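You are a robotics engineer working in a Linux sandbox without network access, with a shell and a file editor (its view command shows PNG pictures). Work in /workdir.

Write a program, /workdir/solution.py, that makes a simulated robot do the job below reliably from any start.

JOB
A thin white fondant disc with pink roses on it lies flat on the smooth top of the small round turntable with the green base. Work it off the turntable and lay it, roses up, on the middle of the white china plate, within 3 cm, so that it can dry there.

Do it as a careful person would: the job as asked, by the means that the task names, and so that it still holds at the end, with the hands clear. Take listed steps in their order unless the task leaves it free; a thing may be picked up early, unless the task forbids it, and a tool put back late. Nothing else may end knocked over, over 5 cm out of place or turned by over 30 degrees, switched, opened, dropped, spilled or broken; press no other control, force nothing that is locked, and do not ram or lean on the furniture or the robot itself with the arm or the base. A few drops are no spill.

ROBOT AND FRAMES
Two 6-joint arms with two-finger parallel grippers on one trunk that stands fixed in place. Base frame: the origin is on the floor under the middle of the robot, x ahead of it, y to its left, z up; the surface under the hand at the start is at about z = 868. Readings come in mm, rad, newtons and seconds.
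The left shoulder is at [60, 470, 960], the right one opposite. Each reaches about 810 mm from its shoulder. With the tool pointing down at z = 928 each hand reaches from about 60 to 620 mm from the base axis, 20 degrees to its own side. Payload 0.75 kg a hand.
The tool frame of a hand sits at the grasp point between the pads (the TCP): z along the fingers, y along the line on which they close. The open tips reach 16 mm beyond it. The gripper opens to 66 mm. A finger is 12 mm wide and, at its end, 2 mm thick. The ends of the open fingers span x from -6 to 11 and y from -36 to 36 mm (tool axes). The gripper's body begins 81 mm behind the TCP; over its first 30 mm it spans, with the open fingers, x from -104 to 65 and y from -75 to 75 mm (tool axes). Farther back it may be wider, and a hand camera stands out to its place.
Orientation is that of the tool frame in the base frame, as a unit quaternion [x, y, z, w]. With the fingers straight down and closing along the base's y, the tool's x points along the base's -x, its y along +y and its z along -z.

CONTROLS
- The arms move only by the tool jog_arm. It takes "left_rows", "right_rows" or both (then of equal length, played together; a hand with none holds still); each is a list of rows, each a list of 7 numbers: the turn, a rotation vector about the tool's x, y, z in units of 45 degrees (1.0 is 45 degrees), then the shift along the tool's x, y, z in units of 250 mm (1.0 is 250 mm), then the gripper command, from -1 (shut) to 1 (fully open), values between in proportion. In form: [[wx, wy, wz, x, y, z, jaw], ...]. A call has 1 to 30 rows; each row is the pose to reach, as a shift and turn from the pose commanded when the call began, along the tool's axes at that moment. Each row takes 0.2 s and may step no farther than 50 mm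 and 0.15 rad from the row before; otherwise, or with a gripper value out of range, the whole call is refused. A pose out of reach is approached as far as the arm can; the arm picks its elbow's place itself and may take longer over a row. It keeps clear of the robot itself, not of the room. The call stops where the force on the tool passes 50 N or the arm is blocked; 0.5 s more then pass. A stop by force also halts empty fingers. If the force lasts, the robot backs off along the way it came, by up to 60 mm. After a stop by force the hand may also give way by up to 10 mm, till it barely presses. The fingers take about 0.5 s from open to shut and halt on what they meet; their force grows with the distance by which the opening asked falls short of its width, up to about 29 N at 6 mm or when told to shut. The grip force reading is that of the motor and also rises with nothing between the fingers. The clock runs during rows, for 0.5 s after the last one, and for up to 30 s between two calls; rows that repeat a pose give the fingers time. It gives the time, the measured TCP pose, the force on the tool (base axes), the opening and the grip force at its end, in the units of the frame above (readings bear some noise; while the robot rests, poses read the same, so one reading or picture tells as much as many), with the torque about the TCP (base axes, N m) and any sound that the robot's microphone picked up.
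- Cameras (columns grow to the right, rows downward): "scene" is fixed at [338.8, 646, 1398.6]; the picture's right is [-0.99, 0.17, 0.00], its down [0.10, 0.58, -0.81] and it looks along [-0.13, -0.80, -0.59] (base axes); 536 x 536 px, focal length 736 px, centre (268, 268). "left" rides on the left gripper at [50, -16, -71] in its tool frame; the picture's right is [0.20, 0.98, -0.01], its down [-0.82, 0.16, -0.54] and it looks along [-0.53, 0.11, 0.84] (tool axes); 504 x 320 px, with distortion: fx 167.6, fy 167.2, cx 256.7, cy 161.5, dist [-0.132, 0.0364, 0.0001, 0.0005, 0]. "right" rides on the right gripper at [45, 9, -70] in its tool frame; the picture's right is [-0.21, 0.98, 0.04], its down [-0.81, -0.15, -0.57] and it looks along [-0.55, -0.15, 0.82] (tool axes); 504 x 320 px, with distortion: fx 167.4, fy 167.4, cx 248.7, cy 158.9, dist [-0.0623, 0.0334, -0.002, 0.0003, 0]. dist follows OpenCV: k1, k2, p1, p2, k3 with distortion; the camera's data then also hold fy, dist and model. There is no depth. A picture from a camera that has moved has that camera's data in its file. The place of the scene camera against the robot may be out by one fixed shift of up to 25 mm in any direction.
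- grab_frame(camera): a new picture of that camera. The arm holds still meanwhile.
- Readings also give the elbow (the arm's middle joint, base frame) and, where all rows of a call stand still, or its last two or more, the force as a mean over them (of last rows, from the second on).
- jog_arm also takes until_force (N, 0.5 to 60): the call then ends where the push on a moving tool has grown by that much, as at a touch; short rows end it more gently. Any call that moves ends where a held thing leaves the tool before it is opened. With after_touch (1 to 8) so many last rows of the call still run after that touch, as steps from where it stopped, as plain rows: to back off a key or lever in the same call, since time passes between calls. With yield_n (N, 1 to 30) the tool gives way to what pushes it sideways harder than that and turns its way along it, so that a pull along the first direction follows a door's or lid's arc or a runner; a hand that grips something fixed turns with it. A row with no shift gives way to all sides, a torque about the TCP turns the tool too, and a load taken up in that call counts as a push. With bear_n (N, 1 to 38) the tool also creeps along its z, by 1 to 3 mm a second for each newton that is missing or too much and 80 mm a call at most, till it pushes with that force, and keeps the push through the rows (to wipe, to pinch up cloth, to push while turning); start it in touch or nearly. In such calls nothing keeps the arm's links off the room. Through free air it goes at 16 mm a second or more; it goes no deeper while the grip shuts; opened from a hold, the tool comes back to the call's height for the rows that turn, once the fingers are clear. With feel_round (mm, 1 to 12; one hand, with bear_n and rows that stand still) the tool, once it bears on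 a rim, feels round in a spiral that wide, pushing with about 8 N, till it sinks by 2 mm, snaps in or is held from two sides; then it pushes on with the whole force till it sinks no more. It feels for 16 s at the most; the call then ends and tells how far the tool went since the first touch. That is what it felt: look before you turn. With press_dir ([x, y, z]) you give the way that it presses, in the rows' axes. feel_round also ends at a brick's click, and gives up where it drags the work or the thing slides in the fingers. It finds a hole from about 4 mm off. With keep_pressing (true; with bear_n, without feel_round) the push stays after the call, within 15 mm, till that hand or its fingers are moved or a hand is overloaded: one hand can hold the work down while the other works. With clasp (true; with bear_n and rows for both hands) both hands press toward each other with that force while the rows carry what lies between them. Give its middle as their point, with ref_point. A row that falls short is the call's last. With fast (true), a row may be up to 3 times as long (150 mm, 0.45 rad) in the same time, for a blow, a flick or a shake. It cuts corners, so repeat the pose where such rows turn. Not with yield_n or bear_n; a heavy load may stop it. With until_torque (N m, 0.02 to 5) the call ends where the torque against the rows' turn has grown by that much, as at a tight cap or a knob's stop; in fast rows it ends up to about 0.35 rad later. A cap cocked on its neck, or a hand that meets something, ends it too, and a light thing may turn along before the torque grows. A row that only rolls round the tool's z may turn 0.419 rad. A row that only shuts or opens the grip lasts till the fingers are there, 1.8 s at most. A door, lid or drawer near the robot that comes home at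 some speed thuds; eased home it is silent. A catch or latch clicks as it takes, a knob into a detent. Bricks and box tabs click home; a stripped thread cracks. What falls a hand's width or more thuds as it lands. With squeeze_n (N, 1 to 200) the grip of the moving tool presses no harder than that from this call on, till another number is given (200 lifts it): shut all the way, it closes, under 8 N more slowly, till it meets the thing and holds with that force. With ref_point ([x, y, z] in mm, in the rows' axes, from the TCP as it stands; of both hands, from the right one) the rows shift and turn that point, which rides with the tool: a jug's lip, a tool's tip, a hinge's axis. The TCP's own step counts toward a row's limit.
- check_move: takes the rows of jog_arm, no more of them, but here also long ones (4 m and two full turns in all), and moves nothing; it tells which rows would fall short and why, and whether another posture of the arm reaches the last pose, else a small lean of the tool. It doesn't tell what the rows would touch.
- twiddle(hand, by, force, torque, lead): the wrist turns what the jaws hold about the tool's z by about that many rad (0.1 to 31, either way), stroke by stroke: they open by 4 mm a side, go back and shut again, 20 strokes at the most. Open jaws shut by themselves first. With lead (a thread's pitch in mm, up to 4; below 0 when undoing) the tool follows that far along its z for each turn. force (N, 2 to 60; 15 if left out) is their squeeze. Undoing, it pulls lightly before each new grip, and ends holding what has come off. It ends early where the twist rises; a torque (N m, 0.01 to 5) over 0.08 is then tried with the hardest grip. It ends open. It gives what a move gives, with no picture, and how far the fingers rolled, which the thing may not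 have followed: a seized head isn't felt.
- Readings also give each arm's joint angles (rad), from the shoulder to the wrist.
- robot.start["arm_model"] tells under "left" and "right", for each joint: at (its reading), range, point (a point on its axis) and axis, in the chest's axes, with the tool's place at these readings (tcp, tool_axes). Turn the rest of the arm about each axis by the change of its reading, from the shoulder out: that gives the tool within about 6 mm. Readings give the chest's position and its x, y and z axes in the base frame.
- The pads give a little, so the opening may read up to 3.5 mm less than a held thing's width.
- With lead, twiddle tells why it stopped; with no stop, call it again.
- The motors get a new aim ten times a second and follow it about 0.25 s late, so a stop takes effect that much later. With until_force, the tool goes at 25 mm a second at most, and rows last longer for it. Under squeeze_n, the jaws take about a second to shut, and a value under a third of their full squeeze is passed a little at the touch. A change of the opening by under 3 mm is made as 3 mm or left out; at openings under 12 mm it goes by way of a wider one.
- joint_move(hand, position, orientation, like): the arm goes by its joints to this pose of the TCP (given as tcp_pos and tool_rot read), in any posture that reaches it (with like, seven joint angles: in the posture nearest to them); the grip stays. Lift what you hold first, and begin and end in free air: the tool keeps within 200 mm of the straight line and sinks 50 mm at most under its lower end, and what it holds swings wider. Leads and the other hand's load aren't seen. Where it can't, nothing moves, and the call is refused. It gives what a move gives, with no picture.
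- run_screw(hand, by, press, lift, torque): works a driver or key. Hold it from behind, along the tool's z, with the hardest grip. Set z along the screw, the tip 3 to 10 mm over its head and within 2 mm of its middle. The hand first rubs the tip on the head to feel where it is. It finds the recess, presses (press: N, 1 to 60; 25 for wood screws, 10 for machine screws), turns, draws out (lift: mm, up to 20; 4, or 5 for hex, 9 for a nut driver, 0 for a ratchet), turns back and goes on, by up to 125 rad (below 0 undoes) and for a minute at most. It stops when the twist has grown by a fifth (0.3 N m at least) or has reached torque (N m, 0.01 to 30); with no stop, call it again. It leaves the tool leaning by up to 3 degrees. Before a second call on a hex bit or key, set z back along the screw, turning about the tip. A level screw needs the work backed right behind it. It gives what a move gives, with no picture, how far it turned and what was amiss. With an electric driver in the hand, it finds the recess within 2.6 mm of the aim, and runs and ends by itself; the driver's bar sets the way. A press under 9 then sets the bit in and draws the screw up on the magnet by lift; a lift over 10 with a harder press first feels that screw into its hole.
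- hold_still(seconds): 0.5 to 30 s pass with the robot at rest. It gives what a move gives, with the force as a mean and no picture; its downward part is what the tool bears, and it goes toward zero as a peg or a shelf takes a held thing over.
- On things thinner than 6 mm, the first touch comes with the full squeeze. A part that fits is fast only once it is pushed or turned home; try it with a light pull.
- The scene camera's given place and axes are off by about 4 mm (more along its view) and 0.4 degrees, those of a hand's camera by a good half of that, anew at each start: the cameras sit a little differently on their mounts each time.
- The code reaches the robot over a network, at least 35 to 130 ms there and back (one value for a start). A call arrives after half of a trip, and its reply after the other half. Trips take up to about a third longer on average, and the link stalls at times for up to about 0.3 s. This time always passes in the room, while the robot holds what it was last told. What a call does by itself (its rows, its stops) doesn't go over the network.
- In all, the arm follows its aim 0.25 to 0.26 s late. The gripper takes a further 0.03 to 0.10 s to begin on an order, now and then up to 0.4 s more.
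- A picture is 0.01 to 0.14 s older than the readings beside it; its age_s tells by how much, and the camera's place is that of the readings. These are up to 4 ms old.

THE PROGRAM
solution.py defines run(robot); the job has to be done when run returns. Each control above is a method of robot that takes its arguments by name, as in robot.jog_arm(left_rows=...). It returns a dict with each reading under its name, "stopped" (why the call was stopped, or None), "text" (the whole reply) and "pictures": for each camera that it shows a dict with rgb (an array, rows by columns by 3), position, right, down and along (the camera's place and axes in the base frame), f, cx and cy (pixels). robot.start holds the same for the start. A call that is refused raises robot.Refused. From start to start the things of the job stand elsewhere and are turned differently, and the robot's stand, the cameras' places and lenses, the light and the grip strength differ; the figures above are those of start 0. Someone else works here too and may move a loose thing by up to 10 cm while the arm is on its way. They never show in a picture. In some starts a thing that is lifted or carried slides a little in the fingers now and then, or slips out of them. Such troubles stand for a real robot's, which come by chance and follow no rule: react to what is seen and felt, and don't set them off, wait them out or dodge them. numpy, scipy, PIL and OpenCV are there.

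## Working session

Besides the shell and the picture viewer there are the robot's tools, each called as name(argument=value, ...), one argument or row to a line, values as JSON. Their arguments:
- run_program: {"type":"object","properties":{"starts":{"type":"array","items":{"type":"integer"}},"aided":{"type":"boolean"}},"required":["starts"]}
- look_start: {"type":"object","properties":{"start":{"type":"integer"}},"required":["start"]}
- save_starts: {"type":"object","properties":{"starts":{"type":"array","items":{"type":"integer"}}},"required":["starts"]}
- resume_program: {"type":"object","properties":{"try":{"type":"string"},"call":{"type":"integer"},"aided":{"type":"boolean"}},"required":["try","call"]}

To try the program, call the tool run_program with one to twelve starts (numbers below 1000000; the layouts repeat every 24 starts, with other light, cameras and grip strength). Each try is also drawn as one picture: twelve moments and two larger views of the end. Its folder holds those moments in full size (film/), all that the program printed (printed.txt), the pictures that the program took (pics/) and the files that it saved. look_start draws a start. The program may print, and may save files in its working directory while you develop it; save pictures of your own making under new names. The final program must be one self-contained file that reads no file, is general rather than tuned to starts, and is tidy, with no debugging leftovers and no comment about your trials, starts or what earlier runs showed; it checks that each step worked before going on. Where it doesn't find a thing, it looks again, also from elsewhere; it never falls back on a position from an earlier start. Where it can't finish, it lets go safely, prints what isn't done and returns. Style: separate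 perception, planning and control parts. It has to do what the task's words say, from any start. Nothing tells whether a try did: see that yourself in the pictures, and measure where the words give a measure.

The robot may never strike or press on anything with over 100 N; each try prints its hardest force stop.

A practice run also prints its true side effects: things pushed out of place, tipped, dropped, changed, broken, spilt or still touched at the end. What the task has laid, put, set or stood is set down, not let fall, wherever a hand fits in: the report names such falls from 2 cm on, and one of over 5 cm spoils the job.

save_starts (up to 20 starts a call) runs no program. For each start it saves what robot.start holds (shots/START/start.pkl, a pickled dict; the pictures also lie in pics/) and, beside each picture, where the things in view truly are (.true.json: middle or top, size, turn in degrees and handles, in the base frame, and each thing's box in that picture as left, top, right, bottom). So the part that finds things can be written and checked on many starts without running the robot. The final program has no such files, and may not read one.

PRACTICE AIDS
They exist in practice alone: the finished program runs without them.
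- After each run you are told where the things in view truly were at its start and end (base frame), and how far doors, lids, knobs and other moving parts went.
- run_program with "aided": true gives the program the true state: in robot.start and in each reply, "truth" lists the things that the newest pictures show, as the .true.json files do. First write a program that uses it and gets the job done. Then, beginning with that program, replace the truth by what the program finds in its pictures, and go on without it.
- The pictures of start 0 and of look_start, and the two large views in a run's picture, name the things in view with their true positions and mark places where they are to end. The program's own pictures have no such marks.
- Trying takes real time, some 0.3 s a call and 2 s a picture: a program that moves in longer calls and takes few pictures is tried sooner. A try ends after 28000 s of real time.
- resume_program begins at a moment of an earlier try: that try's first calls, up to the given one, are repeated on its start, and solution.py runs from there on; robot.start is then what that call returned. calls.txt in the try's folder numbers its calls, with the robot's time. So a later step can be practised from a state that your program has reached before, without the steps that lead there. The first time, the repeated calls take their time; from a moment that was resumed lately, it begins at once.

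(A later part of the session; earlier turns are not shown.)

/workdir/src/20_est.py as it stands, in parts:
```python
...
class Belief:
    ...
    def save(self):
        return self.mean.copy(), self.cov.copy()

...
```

run_program(
  starts=[5400,5425,5450,5475,5500,5525,5550,5575,5600,5625,5650,5675],
)

```text
start 5400: the program ran to its end; ended at 151 s after 149 calls; force stops 0; side effects: none; picture: runs/035_start5400/film.png
truly, at the start (base frame, mm): pink rose topper middle [360.0, -76.0, 917.0], turned -70.0 degrees; side plate middle [335.0, 161.0, 878.0], turned 1.0 degrees; turntable plate middle [398.0, -83.0, 909.0], turned to 0.0 degrees (shut 0.0, open 360.0); icing turntable middle [398.0, -83.0, 885.0], turned -89.0 degrees; part-painted topper middle [584.0, 205.0, 870.0], turned -86.0 degrees; green liner brush middle [615.0, -203.0, 872.0], turned -176.0 degrees; washing-up liquid middle [440.0, 533.0, 981.0], turned -157.0 degrees; orange wash brush middle [622.0, -251.0, 872.0], turned -180.0 degrees; purple paintbrush middle [642.0, 73.0, 872.0], turned -56.0 degrees; pink dusting brush middle [629.0, -300.0, 872.0], turned 176.0 degrees; paint palette middle [708.0, 314.0, 875.0], turned -92.0 degrees; gold dust pan middle [725.0, -94.0, 874.0], turned -80.0 degrees; plain topper middle [705.0, 91.0, 870.0], turned -47.0 degrees; fondant lump middle [593.0, 541.0, 879.0]
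truly, at the end (base frame, mm): pink rose topper middle [340.0, 164.0, 876.0], turned -34.0 degrees; side plate middle [335.0, 161.0, 878.0], turned 1.0 degrees; turntable plate middle [398.0, -83.0, 909.0], turned to 5.1 degrees (shut 0.0, open 360.0); icing turntable middle [398.0, -83.0, 885.0], turned -89.0 degrees; part-painted topper middle [584.0, 205.0, 870.0], turned -86.0 degrees; purple paintbrush middle [642.0, 73.0, 872.0], turned -56.0 degrees; plain topper middle [705.0, 91.0, 870.0], turned -47.0 degrees; green liner brush middle [615.0, -203.0, 872.0], turned -176.0 degrees
truly, parts that move: turntable plate turns from 0 (shut) to 360 (open) degrees: 0 at the start, 0 to 5.5 on the way, 5.1 at the end
Setback: the cameras have lost sight of the disc
Setback: the cameras have lost sight of the disc
Setback: the cameras have lost sight of the disc
Setback: the hand's camera gets no view of the disc
The disc lies on the middle of the plate.

start 5425: the program ran to its end; ended at 105 s after 102 calls; force stops 0; side effects: none; picture: runs/035_start5425/film.png
truly, at the start (base frame, mm): pink rose topper middle [403.0, -144.0, 930.0], turned -166.0 degrees; side plate middle [321.0, 71.0, 884.0], turned 164.0 degrees; turntable plate middle [364.0, -151.0, 922.0], turned to 0.0 degrees (shut 0.0, open 360.0); icing turntable middle [364.0, -151.0, 895.0], turned -92.0 degrees; part-painted topper middle [563.0, 113.0, 877.0], turned -73.0 degrees; green liner brush middle [572.0, -283.0, 879.0], turned -179.0 degrees; orange wash brush middle [576.0, -332.0, 878.0], turned 177.0 degrees; purple paintbrush middle [616.0, -10.0, 878.0], turned -59.0 degrees; pink dusting brush middle [580.0, -380.0, 878.0], turned 173.0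 degrees; plain topper middle [673.0, 28.0, 877.0], turned -106.0 degrees
truly, at the end (base frame, mm): pink rose topper middle [326.0, 68.0, 883.0], turned -158.0 degrees; side plate middle [321.0, 71.0, 884.0], turned 164.0 degrees; turntable plate middle [364.0, -151.0, 922.0], turned to 6.2 degrees (shut 0.0, open 360.0); icing turntable middle [364.0, -151.0, 895.0], turned -92.0 degrees; part-painted topper middle [563.0, 113.0, 877.0], turned -73.0 degrees; purple paintbrush middle [616.0, -10.0, 878.0], turned -59.0 degrees; plain topper middle [673.0, 28.0, 877.0], turned -106.0 degrees
truly, parts that move: turntable plate turns from 0 (shut) to 360 (open) degrees: 0 at the start, 0 to 6.5 on the way, 6.2 at the end
The disc lies on the middle of the plate.

start 5450: the program ran to its end; ended at 142 s after 125 calls; force stops 0; side effects: none; picture: runs/035_start5450/film.png
truly, at the start (base frame, mm): pink rose topper middle [437.0, -146.0, 890.0], turned 100.0 degrees; side plate middle [437.0, 140.0, 848.0], turned -73.0 degrees; turntable plate middle [434.0, -100.0, 882.0], turned to 0.0 degrees (shut 0.0, open 360.0); icing turntable middle [434.0, -100.0, 857.0], turned -84.0 degrees; part-painted topper middle [614.0, 145.0, 841.0], turned -84.0 degrees; purple paintbrush middle [636.0, 53.0, 842.0], turned -51.0 degrees; paint palette middle [649.0, 272.0, 846.0], turned -66.0 degrees; plain topper middle [675.0, 73.0, 841.0], turned -70.0 degrees; green liner brush middle [631.0, -189.0, 842.0], turned -171.0 degrees; fondant lump middle [561.0, 457.0, 849.0]
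truly, at the end (base frame, mm): pink rose topper middle [437.0, 140.0, 847.0], turned 145.0 degrees; side plate middle [437.0, 140.0, 848.0], turned -73.0 degrees; turntable plate middle [434.0, -100.0, 882.0], turned to 1.5 degrees (shut 0.0, open 360.0); icing turntable middle [434.0, -100.0, 857.0], turned -84.0 degrees; part-painted topper middle [614.0, 145.0, 841.0], turned -84.0 degrees; purple paintbrush middle [636.0, 53.0, 842.0], turned -51.0 degrees; plain topper middle [675.0, 73.0, 841.0], turned -70.0 degrees; paint palette middle [649.0, 272.0, 846.0], turned -66.0 degrees; pink lid middle [750.0, 84.0, 871.0], turned -60.0 degrees; gel colour pot middle [750.0, 84.0, 856.0], turned -60.0 degrees; gold dust pan middle [702.0, -93.0, 845.0], turned -39.0 degrees; white lid middle [750.0, 157.0, 871.0], turned -130.0 degrees; gel colour pot middle [750.0, 157.0, 856.0], turned -130.0 degrees; blue lid middle [769.0, 241.0, 871.0], turned -78.0 degrees; gel colour pot middle [769.0, 241.0, 856.0], turned -78.0 degrees; green lid middle [808.0, 58.0, 871.0], turned -112.0 degrees
truly, parts that move: turntable plate turns from 0 (shut) to 360 (open) degrees: 0 at the start, 0 to 3.3 on the way, 1.5 at the end
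Setback: the disc is not where it was expected
The disc lies on the middle of the plate.

start 5475: the program ran to its end; ended at 141 s after 111 calls; force stops 0; side effects: none; picture: runs/035_start5475/film.png
truly, at the start (base frame, mm): pink rose topper middle [374.0, -92.0, 811.0], turned -38.0 degrees; side plate middle [334.0, 138.0, 775.0], turned -3.0 degrees; turntable plate middle [383.0, -69.0, 804.0], turned to -0.0 degrees (shut 0.0, open 360.0); icing turntable middle [383.0, -69.0, 783.0], turned -94.0 degrees; part-painted topper middle [571.0, 167.0, 768.0], turned -124.0 degrees; paint palette middle [656.0, 233.0, 773.0], turned -109.0 degrees; green liner brush middle [565.0, -191.0, 770.0], turned 179.0 degrees; washing-up liquid middle [427.0, 546.0, 866.0], turned -133.0 degrees; orange wash brush middle [567.0, -233.0, 770.0], turned 175.0 degrees; fondant lump middle [601.0, 464.0, 777.0]; pink dusting brush middle [570.0, -277.0, 770.0], turned 171.0 degrees; cupcake middle [514.0, -450.0, 795.0]; blue lid middle [796.0, 182.0, 796.0], turned -94.0 degrees; fondant rolling pin middle [646.0, 552.0, 778.0], turned 89.0 degrees; stick dish middle [750.0, 421.0, 771.0], turned -114.0 degrees; gold dust pan middle [696.0, -34.0, 773.0], turned -41.0 degrees
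truly, at the end (base frame, mm): pink rose topper middle [340.0, 145.0, 774.0], turned -38.0 degrees; side plate middle [334.0, 138.0, 775.0], turned -3.0 degrees; turntable plate middle [383.0, -69.0, 804.0], turned to -1.0 degrees (shut 0.0, open 360.0); icing turntable middle [383.0, -69.0, 783.0], turned -94.0 degrees; part-painted topper middle [571.0, 167.0, 768.0], turned -124.0 degrees; purple paintbrush middle [609.0, 49.0, 770.0], turned -60.0 degrees; paint palette middle [656.0, 233.0, 773.0], turned -109.0 degrees; green liner brush middle [565.0, -191.0, 770.0], turned 179.0 degrees; washing-up liquid middle [427.0, 546.0, 866.0], turned -133.0 degrees
truly, parts that move: turntable plate turns from 0 (shut) to 360 (open) degrees: -0 at the start, -6 to 5 on the way, -1 at the end
Setback: the disc has strayed from the fingertips
The disc lies on the middle of the plate.

start 5500: the program ran to its end; ended at 102 s after 87 calls; force stops 0; side effects: none; picture: runs/035_start5500/film.png
truly, at the start (base frame, mm): pink rose topper middle [403.0, -96.0, 1011.0], turned -86.0 degrees; side plate middle [384.0, 175.0, 965.0], turned -31.0 degrees; turntable plate middle [421.0, -76.0, 1003.0], turned to -0.0 degrees (shut 0.0, open 360.0); icing turntable middle [421.0, -76.0, 975.0], turned -93.0 degrees; green liner brush middle [629.0, -212.0, 958.0], turned 180.0 degrees; part-painted topper middle [642.0, 190.0, 956.0], turned -110.0 degrees; washing-up liquid middle [536.0, 432.0, 1078.0], turned 56.0 degrees; orange wash brush middle [632.0, -261.0, 958.0], turned 176.0 degrees
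truly, at the end (base frame, mm): pink rose topper middle [390.0, 182.0, 963.0], turned -44.0 degrees; side plate middle [384.0, 175.0, 965.0], turned -31.0 degrees; turntable plate middle [421.0, -76.0, 1003.0], turned to -1.4 degrees (shut 0.0, open 360.0); icing turntable middle [421.0, -76.0, 975.0], turned -93.0 degrees; part-painted topper middle [642.0, 190.0, 956.0], turned -110.0 degrees; purple paintbrush middle [676.0, 61.0, 958.0], turned -60.0 degrees; washing-up liquid middle [536.0, 432.0, 1078.0], turned 56.0 degrees; plain topper middle [755.0, 119.0, 956.0], turned -124.0 degrees; green liner brush middle [629.0, -212.0, 958.0], turned 180.0 degrees
truly, parts that move: turntable plate turns from 0 (shut) to 360 (open) degrees: -0 at the start, -1.4 to 0.3 on the way, -1.4 at the end
The disc lies on the middle of the plate.

start 5525: the program ran to its end; ended at 134 s after 118 calls; force stops 0; side effects: none; picture: runs/035_start5525/film.png
truly, at the start (base frame, mm): pink rose topper middle [525.0, -65.0, 979.0], turned -157.0 degrees; side plate middle [480.0, 136.0, 934.0], turned 107.0 degrees; cupcake middle [649.0, -603.0, 955.0]; turntable plate middle [504.0, -92.0, 971.0], turned to 0.0 degrees (shut 0.0, open 360.0); washing-up liquid middle [655.0, 256.0, 1043.0], turned -82.0 degrees; icing turntable middle [504.0, -92.0, 943.0], turned -94.0 degrees; cupcake middle [649.0, -510.0, 955.0]; cake board middle [698.0, -559.0, 925.0], turned -91.0 degrees
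truly, at the end (base frame, mm): pink rose topper middle [490.0, 145.0, 932.0], turned -135.0 degrees; side plate middle [480.0, 136.0, 934.0], turned 107.0 degrees; turntable plate middle [504.0, -92.0, 971.0], turned to -9.9 degrees (shut 0.0, open 360.0); icing turntable middle [504.0, -92.0, 943.0], turned -94.0 degrees; washing-up liquid middle [655.0, 256.0, 1043.0], turned -82.0 degrees; part-painted topper middle [728.0, 157.0, 925.0], turned -78.0 degrees; purple paintbrush middle [751.0, 39.0, 927.0], turned -60.0 degrees; plain topper middle [808.0, 92.0, 925.0], turned -139.0 degrees; green liner brush middle [704.0, -224.0, 927.0], turned 179.0 degrees; paint palette middle [825.0, 256.0, 931.0], turned -84.0 degrees; orange wash brush middle [707.0, -271.0, 927.0], turned 175.0 degrees; gold dust pan middle [858.0, -61.0, 930.0], turned -46.0 degrees
truly, parts that move: turntable plate turns from 0 (shut) to 360 (open) degrees: 0 at the start, -10.1 to 0 on the way, -9.9 at the end
The disc lies on the middle of the plate.

start 5550: the program ran to its end; ended at 107 s after 104 calls; force stops 0; side effects: none; picture: runs/035_start5550/film.png
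truly, at the start (base frame, mm): pink rose topper middle [396.0, -127.0, 987.0], turned 167.0 degrees; side plate middle [385.0, 96.0, 942.0], turned 93.0 degrees; turntable plate middle [417.0, -146.0, 979.0], turned to 0.0 degrees (shut 0.0, open 360.0); icing turntable middle [417.0, -146.0, 951.0], turned -91.0 degrees; green liner brush middle [624.0, -270.0, 935.0], turned -178.0 degrees; part-painted topper middle [619.0, 111.0, 933.0], turned -103.0 degrees; washing-up liquid middle [598.0, 324.0, 1053.0], turned 116.0 degrees; orange wash brush middle [629.0, -317.0, 935.0], turned 178.0 degrees; pink dusting brush middle [634.0, -365.0, 935.0], turned 174.0 degrees; purple paintbrush middle [659.0, -3.0, 935.0], turned -58.0 degrees
truly, at the end (base frame, mm): pink rose topper middle [392.0, 100.0, 940.0], turned -179.0 degrees; side plate middle [385.0, 96.0, 942.0], turned 93.0 degrees; turntable plate middle [417.0, -146.0, 979.0], turned to -0.2 degrees (shut 0.0, open 360.0); icing turntable middle [417.0, -146.0, 951.0], turned -91.0 degrees; part-painted topper middle [619.0, 111.0, 933.0], turned -103.0 degrees; purple paintbrush middle [659.0, -3.0, 935.0], turned -58.0 degrees; washing-up liquid middle [598.0, 324.0, 1053.0], turned 116.0 degrees; plain topper middle [729.0, 35.0, 933.0], turned -84.0 degrees; green liner brush middle [624.0, -270.0, 935.0], turned -178.0 degrees; paint palette middle [739.0, 207.0, 939.0], turned -91.0 degrees
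truly, parts that move: turntable plate turns from 0 (shut) to 360 (open) degrees: 0 at the start, -0.2 to 2.4 on the way, -0.2 at the end
Setback: the disc is not where it was expected
The disc lies on the middle of the plate.

start 5575: the program ran to its end; ended at 132 s after 125 calls; force stops 0; side effects: none; picture: runs/035_start5575/film.png
truly, at the start (base frame, mm): pink rose topper middle [423.0, -139.0, 904.0], turned -149.0 degrees; side plate middle [410.0, 112.0, 862.0], turned 110.0 degrees; turntable plate middle [409.0, -160.0, 896.0], turned to 0.0 degrees (shut 0.0, open 360.0); icing turntable middle [409.0, -160.0, 871.0], turned -89.0 degrees; part-painted topper middle [638.0, 52.0, 854.0], turned -39.0 degrees; paint palette middle [689.0, 174.0, 859.0], turned -89.0 degrees; purple paintbrush middle [624.0, -21.0, 855.0], turned -55.0 degrees; washing-up liquid middle [548.0, -419.0, 963.0], turned 113.0 degrees; green liner brush middle [602.0, -265.0, 856.0], turned -176.0 degrees; stick dish middle [692.0, 335.0, 856.0], turned -37.0 degrees; orange wash brush middle [608.0, -307.0, 856.0], turned -180.0 degrees; pink lid middle [732.0, 40.0, 885.0], turned -121.0 degrees; gel colour pot middle [732.0, 40.0, 870.0], turned -121.0 degrees; fondant rolling pin middle [616.0, 483.0, 864.0], turned -86.0 degrees; pink dusting brush middle [615.0, -350.0, 855.0], turned 176.0 degrees; plain topper middle [696.0, -36.0, 854.0], turned -118.0 degrees
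truly, at the end (base frame, mm): pink rose topper middle [415.0, 113.0, 860.0], turned -133.0 degrees; side plate middle [410.0, 112.0, 862.0], turned 110.0 degrees; turntable plate middle [409.0, -160.0, 896.0], turned to 0.1 degrees (shut 0.0, open 360.0); icing turntable middle [409.0, -160.0, 871.0], turned -89.0 degrees; part-painted topper middle [638.0, 52.0, 854.0], turned -39.0 degrees; purple paintbrush middle [624.0, -21.0, 855.0], turned -55.0 degrees; paint palette middle [689.0, 174.0, 859.0], turned -89.0 degrees; plain topper middle [696.0, -36.0, 854.0], turned -118.0 degrees; pink lid middle [732.0, 40.0, 885.0], turned -121.0 degrees; gel colour pot middle [732.0, 40.0, 870.0], turned -121.0 degrees; gold dust pan middle [683.0, -140.0, 858.0], turned -112.0 degrees; green liner brush middle [602.0, -265.0, 856.0], turned -176.0 degrees; stick dish middle [692.0, 335.0, 856.0], turned -37.0 degrees
truly, parts that move: turntable plate turns from 0 (shut) to 360 (open) degrees: 0 at the start, 0 to 4.2 on the way, 0.1 at the end
Setback: the disc did not go along with the fingertips
The disc lies on the middle of the plate.

start 5600: the program ran to its end; ended at 122 s after 103 calls; force stops 0; side effects: none; picture: runs/035_start5600/film.png
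truly, at the start (base frame, mm): pink rose topper middle [429.0, 368.0, 1016.0], turned -71.0 degrees; side plate middle [456.0, 674.0, 972.0], turned -73.0 degrees; turntable plate middle [444.0, 349.0, 1008.0], turned to 0.0 degrees (shut 0.0, open 360.0); icing turntable middle [444.0, 349.0, 981.0], turned -87.0 degrees; washing-up liquid middle [622.0, 392.0, 1086.0], turned -28.0 degrees
truly, at the end (base frame, mm): pink rose topper middle [461.0, 672.0, 970.0], turned -73.0 degrees; side plate middle [456.0, 674.0, 972.0], turned -73.0 degrees; part-painted topper middle [630.0, 635.0, 963.0], turned -60.0 degrees; turntable plate middle [444.0, 349.0, 1008.0], turned to -0.4 degrees (shut 0.0, open 360.0); icing turntable middle [444.0, 349.0, 981.0], turned -87.0 degrees; purple paintbrush middle [679.0, 512.0, 965.0], turned -53.0 degrees; washing-up liquid middle [622.0, 392.0, 1086.0], turned -28.0 degrees; fondant lump middle [614.0, 973.0, 972.0]; paint palette middle [773.0, 704.0, 969.0], turned -62.0 degrees; plain topper middle [751.0, 535.0, 963.0], turned -51.0 degrees
truly, parts that move: turntable plate turns from 0 (shut) to 360 (open) degrees: 0 at the start, -0.5 to 0.2 on the way, -0.4 at the end
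Setback: the disc is not where it was expected
The disc lies on the middle of the plate.

start 5625: the program ran to its end; ended at 139 s after 134 calls; force stops 0; side effects: none; picture: runs/035_start5625/film.png
truly, at the start (base frame, mm): pink rose topper middle [367.0, -111.0, 918.0], turned -61.0 degrees; side plate middle [414.0, 166.0, 879.0], turned 19.0 degrees; turntable plate middle [382.0, -81.0, 911.0], turned to 0.0 degrees (shut 0.0, open 360.0); icing turntable middle [382.0, -81.0, 887.0], turned -93.0 degrees; part-painted topper middle [620.0, 172.0, 871.0], turned -82.0 degrees; green liner brush middle [590.0, -217.0, 873.0], turned 180.0 degrees; washing-up liquid middle [591.0, 399.0, 983.0], turned -75.0 degrees; orange wash brush middle [593.0, -266.0, 873.0], turned 176.0 degrees; purple paintbrush middle [637.0, 56.0, 873.0], turned -60.0 degrees; pink dusting brush middle [596.0, -315.0, 873.0], turned 172.0 degrees; plain topper middle [705.0, 111.0, 871.0], turned -78.0 degrees; gold dust pan middle [704.0, -138.0, 875.0], turned -140.0 degrees; paint palette middle [736.0, 267.0, 876.0], turned -90.0 degrees
truly, at the end (base frame, mm): pink rose topper middle [423.0, 170.0, 877.0], turned -32.0 degrees; side plate middle [414.0, 166.0, 879.0], turned 19.0 degrees; turntable plate middle [382.0, -81.0, 911.0], turned to -8.9 degrees (shut 0.0, open 360.0); icing turntable middle [382.0, -81.0, 887.0], turned -93.0 degrees; part-painted topper middle [620.0, 172.0, 871.0], turned -82.0 degrees; purple paintbrush middle [637.0, 56.0, 873.0], turned -60.0 degrees; plain topper middle [705.0, 111.0, 871.0], turned -78.0 degrees; washing-up liquid middle [591.0, 399.0, 983.0], turned -75.0 degrees; green liner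 brush middle [590.0, -217.0, 873.0], turned 180.0 degrees; paint palette middle [736.0, 267.0, 876.0], turned -90.0 degrees; gold dust pan middle [704.0, -138.0, 875.0], turned -140.0 degrees; pink lid middle [799.0, 111.0, 903.0], turned -90.0 degrees; gel colour pot middle [799.0, 111.0, 887.0], turned -90.0 degrees; orange wash brush middle [593.0, -266.0, 873.0], turned 176.0 degrees
truly, parts that move: turntable plate turns from 0 (shut) to 360 (open) degrees: 0 at the start, -10 to 0 on the way, -8.9 at the end
Setback: the disc did not go along with the fingertips
The disc lies on the middle of the plate.

start 5650: the program ran to its end; ended at 120 s after 114 calls; force stops 0; side effects: none; picture: runs/035_start5650/film.png
truly, at the start (base frame, mm): pink rose topper middle [416.0, 428.0, 1046.0], turned 117.0 degrees; side plate middle [385.0, 667.0, 1002.0], turned -117.0 degrees; turntable plate middle [394.0, 397.0, 1038.0], turned to 0.0 degrees (shut 0.0, open 360.0); icing turntable middle [394.0, 397.0, 1011.0], turned -86.0 degrees; washing-up liquid middle [606.0, 370.0, 1120.0], turned 71.0 degrees; green liner brush middle [616.0, 286.0, 995.0], turned -173.0 degrees; orange wash brush middle [625.0, 238.0, 995.0], turned -177.0 degrees; pink dusting brush middle [634.0, 190.0, 995.0], turned 179.0 degrees; purple paintbrush middle [631.0, 563.0, 995.0], turned -53.0 degrees
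truly, at the end (base frame, mm): pink rose topper middle [385.0, 671.0, 1000.0], turned 98.0 degrees; side plate middle [385.0, 667.0, 1002.0], turned -117.0 degrees; part-painted topper middle [578.0, 683.0, 993.0], turned -100.0 degrees; turntable plate middle [394.0, 397.0, 1038.0], turned to -0.0 degrees (shut 0.0, open 360.0); icing turntable middle [394.0, 397.0, 1011.0], turned -86.0 degrees; purple paintbrush middle [631.0, 563.0, 995.0], turned -53.0 degrees; paint palette middle [660.0, 811.0, 999.0], turned -60.0 degrees; plain topper middle [687.0, 573.0, 993.0], turned -36.0 degrees; washing-up liquid middle [606.0, 370.0, 1120.0], turned 71.0 degrees; fondant lump middle [562.0, 1029.0, 1002.0]
truly, parts that move: turntable plate turns from 0 (shut) to 360 (open) degrees: 0 at the start, 0 to 1.5 on the way, -0 at the end
The disc lies on the middle of the plate.

start 5675: the program ran to its end; ended at 138 s after 121 calls; force stops 0; side effects: none; picture: runs/035_start5675/film.png
truly, at the start (base frame, mm): pink rose topper middle [475.0, -78.0, 823.0], turned 1.0 degrees; side plate middle [427.0, 159.0, 788.0], turned 19.0 degrees; turntable plate middle [501.0, -48.0, 816.0], turned to 0.0 degrees (shut 0.0, open 360.0); icing turntable middle [501.0, -48.0, 795.0], turned -84.0 degrees; part-painted topper middle [623.0, 205.0, 781.0], turned -122.0 degrees
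truly, at the end (base frame, mm): pink rose topper middle [430.0, 162.0, 786.0], turned 10.0 degrees; side plate middle [427.0, 159.0, 788.0], turned 19.0 degrees; turntable plate middle [501.0, -48.0, 816.0], turned to -27.7 degrees (shut 0.0, open 360.0); icing turntable middle [501.0, -48.0, 795.0], turned -84.0 degrees; part-painted topper middle [623.0, 205.0, 781.0], turned -122.0 degrees; washing-up liquid middle [679.0, -49.0, 880.0], turned -121.0 degrees; purple paintbrush middle [703.0, 110.0, 782.0], turned -50.0 degrees; plain topper middle [760.0, 124.0, 781.0], turned -125.0 degrees; green liner brush middle [702.0, -136.0, 782.0], turned -171.0 degrees; paint palette middle [728.0, 303.0, 785.0], turned -75.0 degrees; orange wash brush middle [712.0, -178.0, 782.0], turned -175.0 degrees; gold dust pan middle [808.0, 41.0, 784.0], turned -81.0 degrees
truly, parts that move: turntable plate turns from 0 (shut) to 360 (open) degrees: 0 at the start, -27.7 to 3.4 on the way, -27.7 at the end
Setback: the disc has strayed from the fingertips
The disc lies on the middle of the plate.
```

```bash
cd /workdir && cmp solution.py /tmp/final_035.py && wc solution.py && ls runs | tail -15 && ls runs/035_start5675 && cat dev/mont.py
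```

```text
 1778  9611 83081 solution.py
034_start5200
034_start5250
034_start5375
035_start5400
035_start5425
035_start5450
035_start5475
035_start5500
035_start5525
035_start5550
035_start5575
035_start5600
035_start5625
035_start5650
035_start5675
calls.txt
film
film.png
pics
printed.txt
solution.py
import sys,glob
from PIL import Image, ImageDraw
def mont(files,out,cols=3,scale=1.0,crop=None):
    ims=[]
    for f in files:
        im=Image.open(f).convert('RGB') if isinstance(f,str) else f
        if crop and im.size[1]>400: im=im.crop(crop); im=im.resize((504,int(504*im.size[1]/im.size[0])),Image.BICUBIC)
        im=im.resize((int(im.size[0]*scale),int(im.size[1]*scale)),Image.BICUBIC)
        if isinstance(f,str): ImageDraw.Draw(im).text((3,3),'/'.join(f.split('/')[-3::2]),fill=(255,255,0))
        ims.append(im)
    w=max(i.size[0] for i in ims);h=max(i.size[1] for i in ims)
    M=Image.new('RGB',(w*cols,h*((len(ims)+cols-1)//cols)))
    for k,i in enumerate(ims): M.paste(i,(w*(k%cols),h*(k//cols)))
    M.save(out)
if __name__=='__main__':
    a=sys.argv[1:]
    crop=None
    if a[0].startswith('crop='): crop=tuple(map(int,a[0][5:].split(','))); a=a[1:]
    mont(a[2:],'/workdir/dev/v.png',int(a[0]),float(a[1]),crop)
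```

View /workdir/runs/035_start5675/film.png

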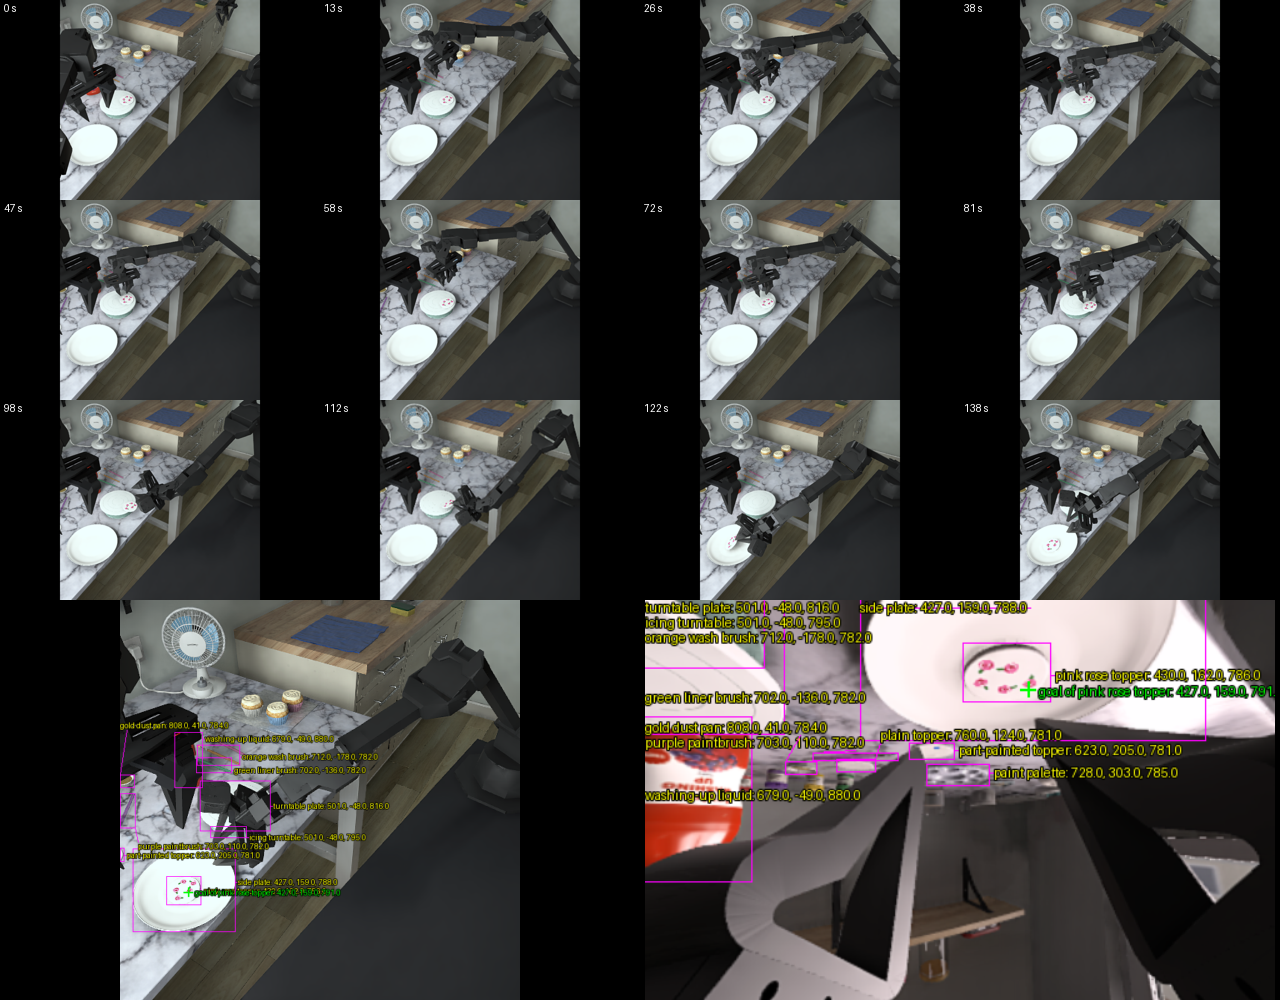

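```bash
cd /workdir && python3 -c "
import glob
from PIL import Image, ImageDraw
fs=sorted(glob.glob('runs/035_start*'))
M=Image.new('RGB',(4*400,3*400))
for k,d in enumerate(fs):
    f=sorted(glob.glob(d+'/film/*'))
    im=Image.open(f[-1]).convert('RGB') if False else Image.open(d+'/film.png').convert('RGB').crop((120,600,520,1000))
    ImageDraw.Draw(im).text((3,3),d[-4:],fill=(255,255,255))
    M.paste(im,(400*(k%4),400*(k//4)))
M.save('dev/ends035.png')
"; cat runs/035_start5400/printed.txt; ls runs/035_start5400/film
```

```text
Setback: the cameras have lost sight of the disc
Setback: the cameras have lost sight of the disc
Setback: the cameras have lost sight of the disc
Setback: the hand's camera gets no view of the disc
The disc lies on the middle of the plate.
00_0s.png
01_8s.png
02_24s.png
03_37s.png
04_59s.png
05_70s.png
06_85s.png
07_93s.png
08_111s.png
09_125s.png
10_150s.png
11_151s.png
```

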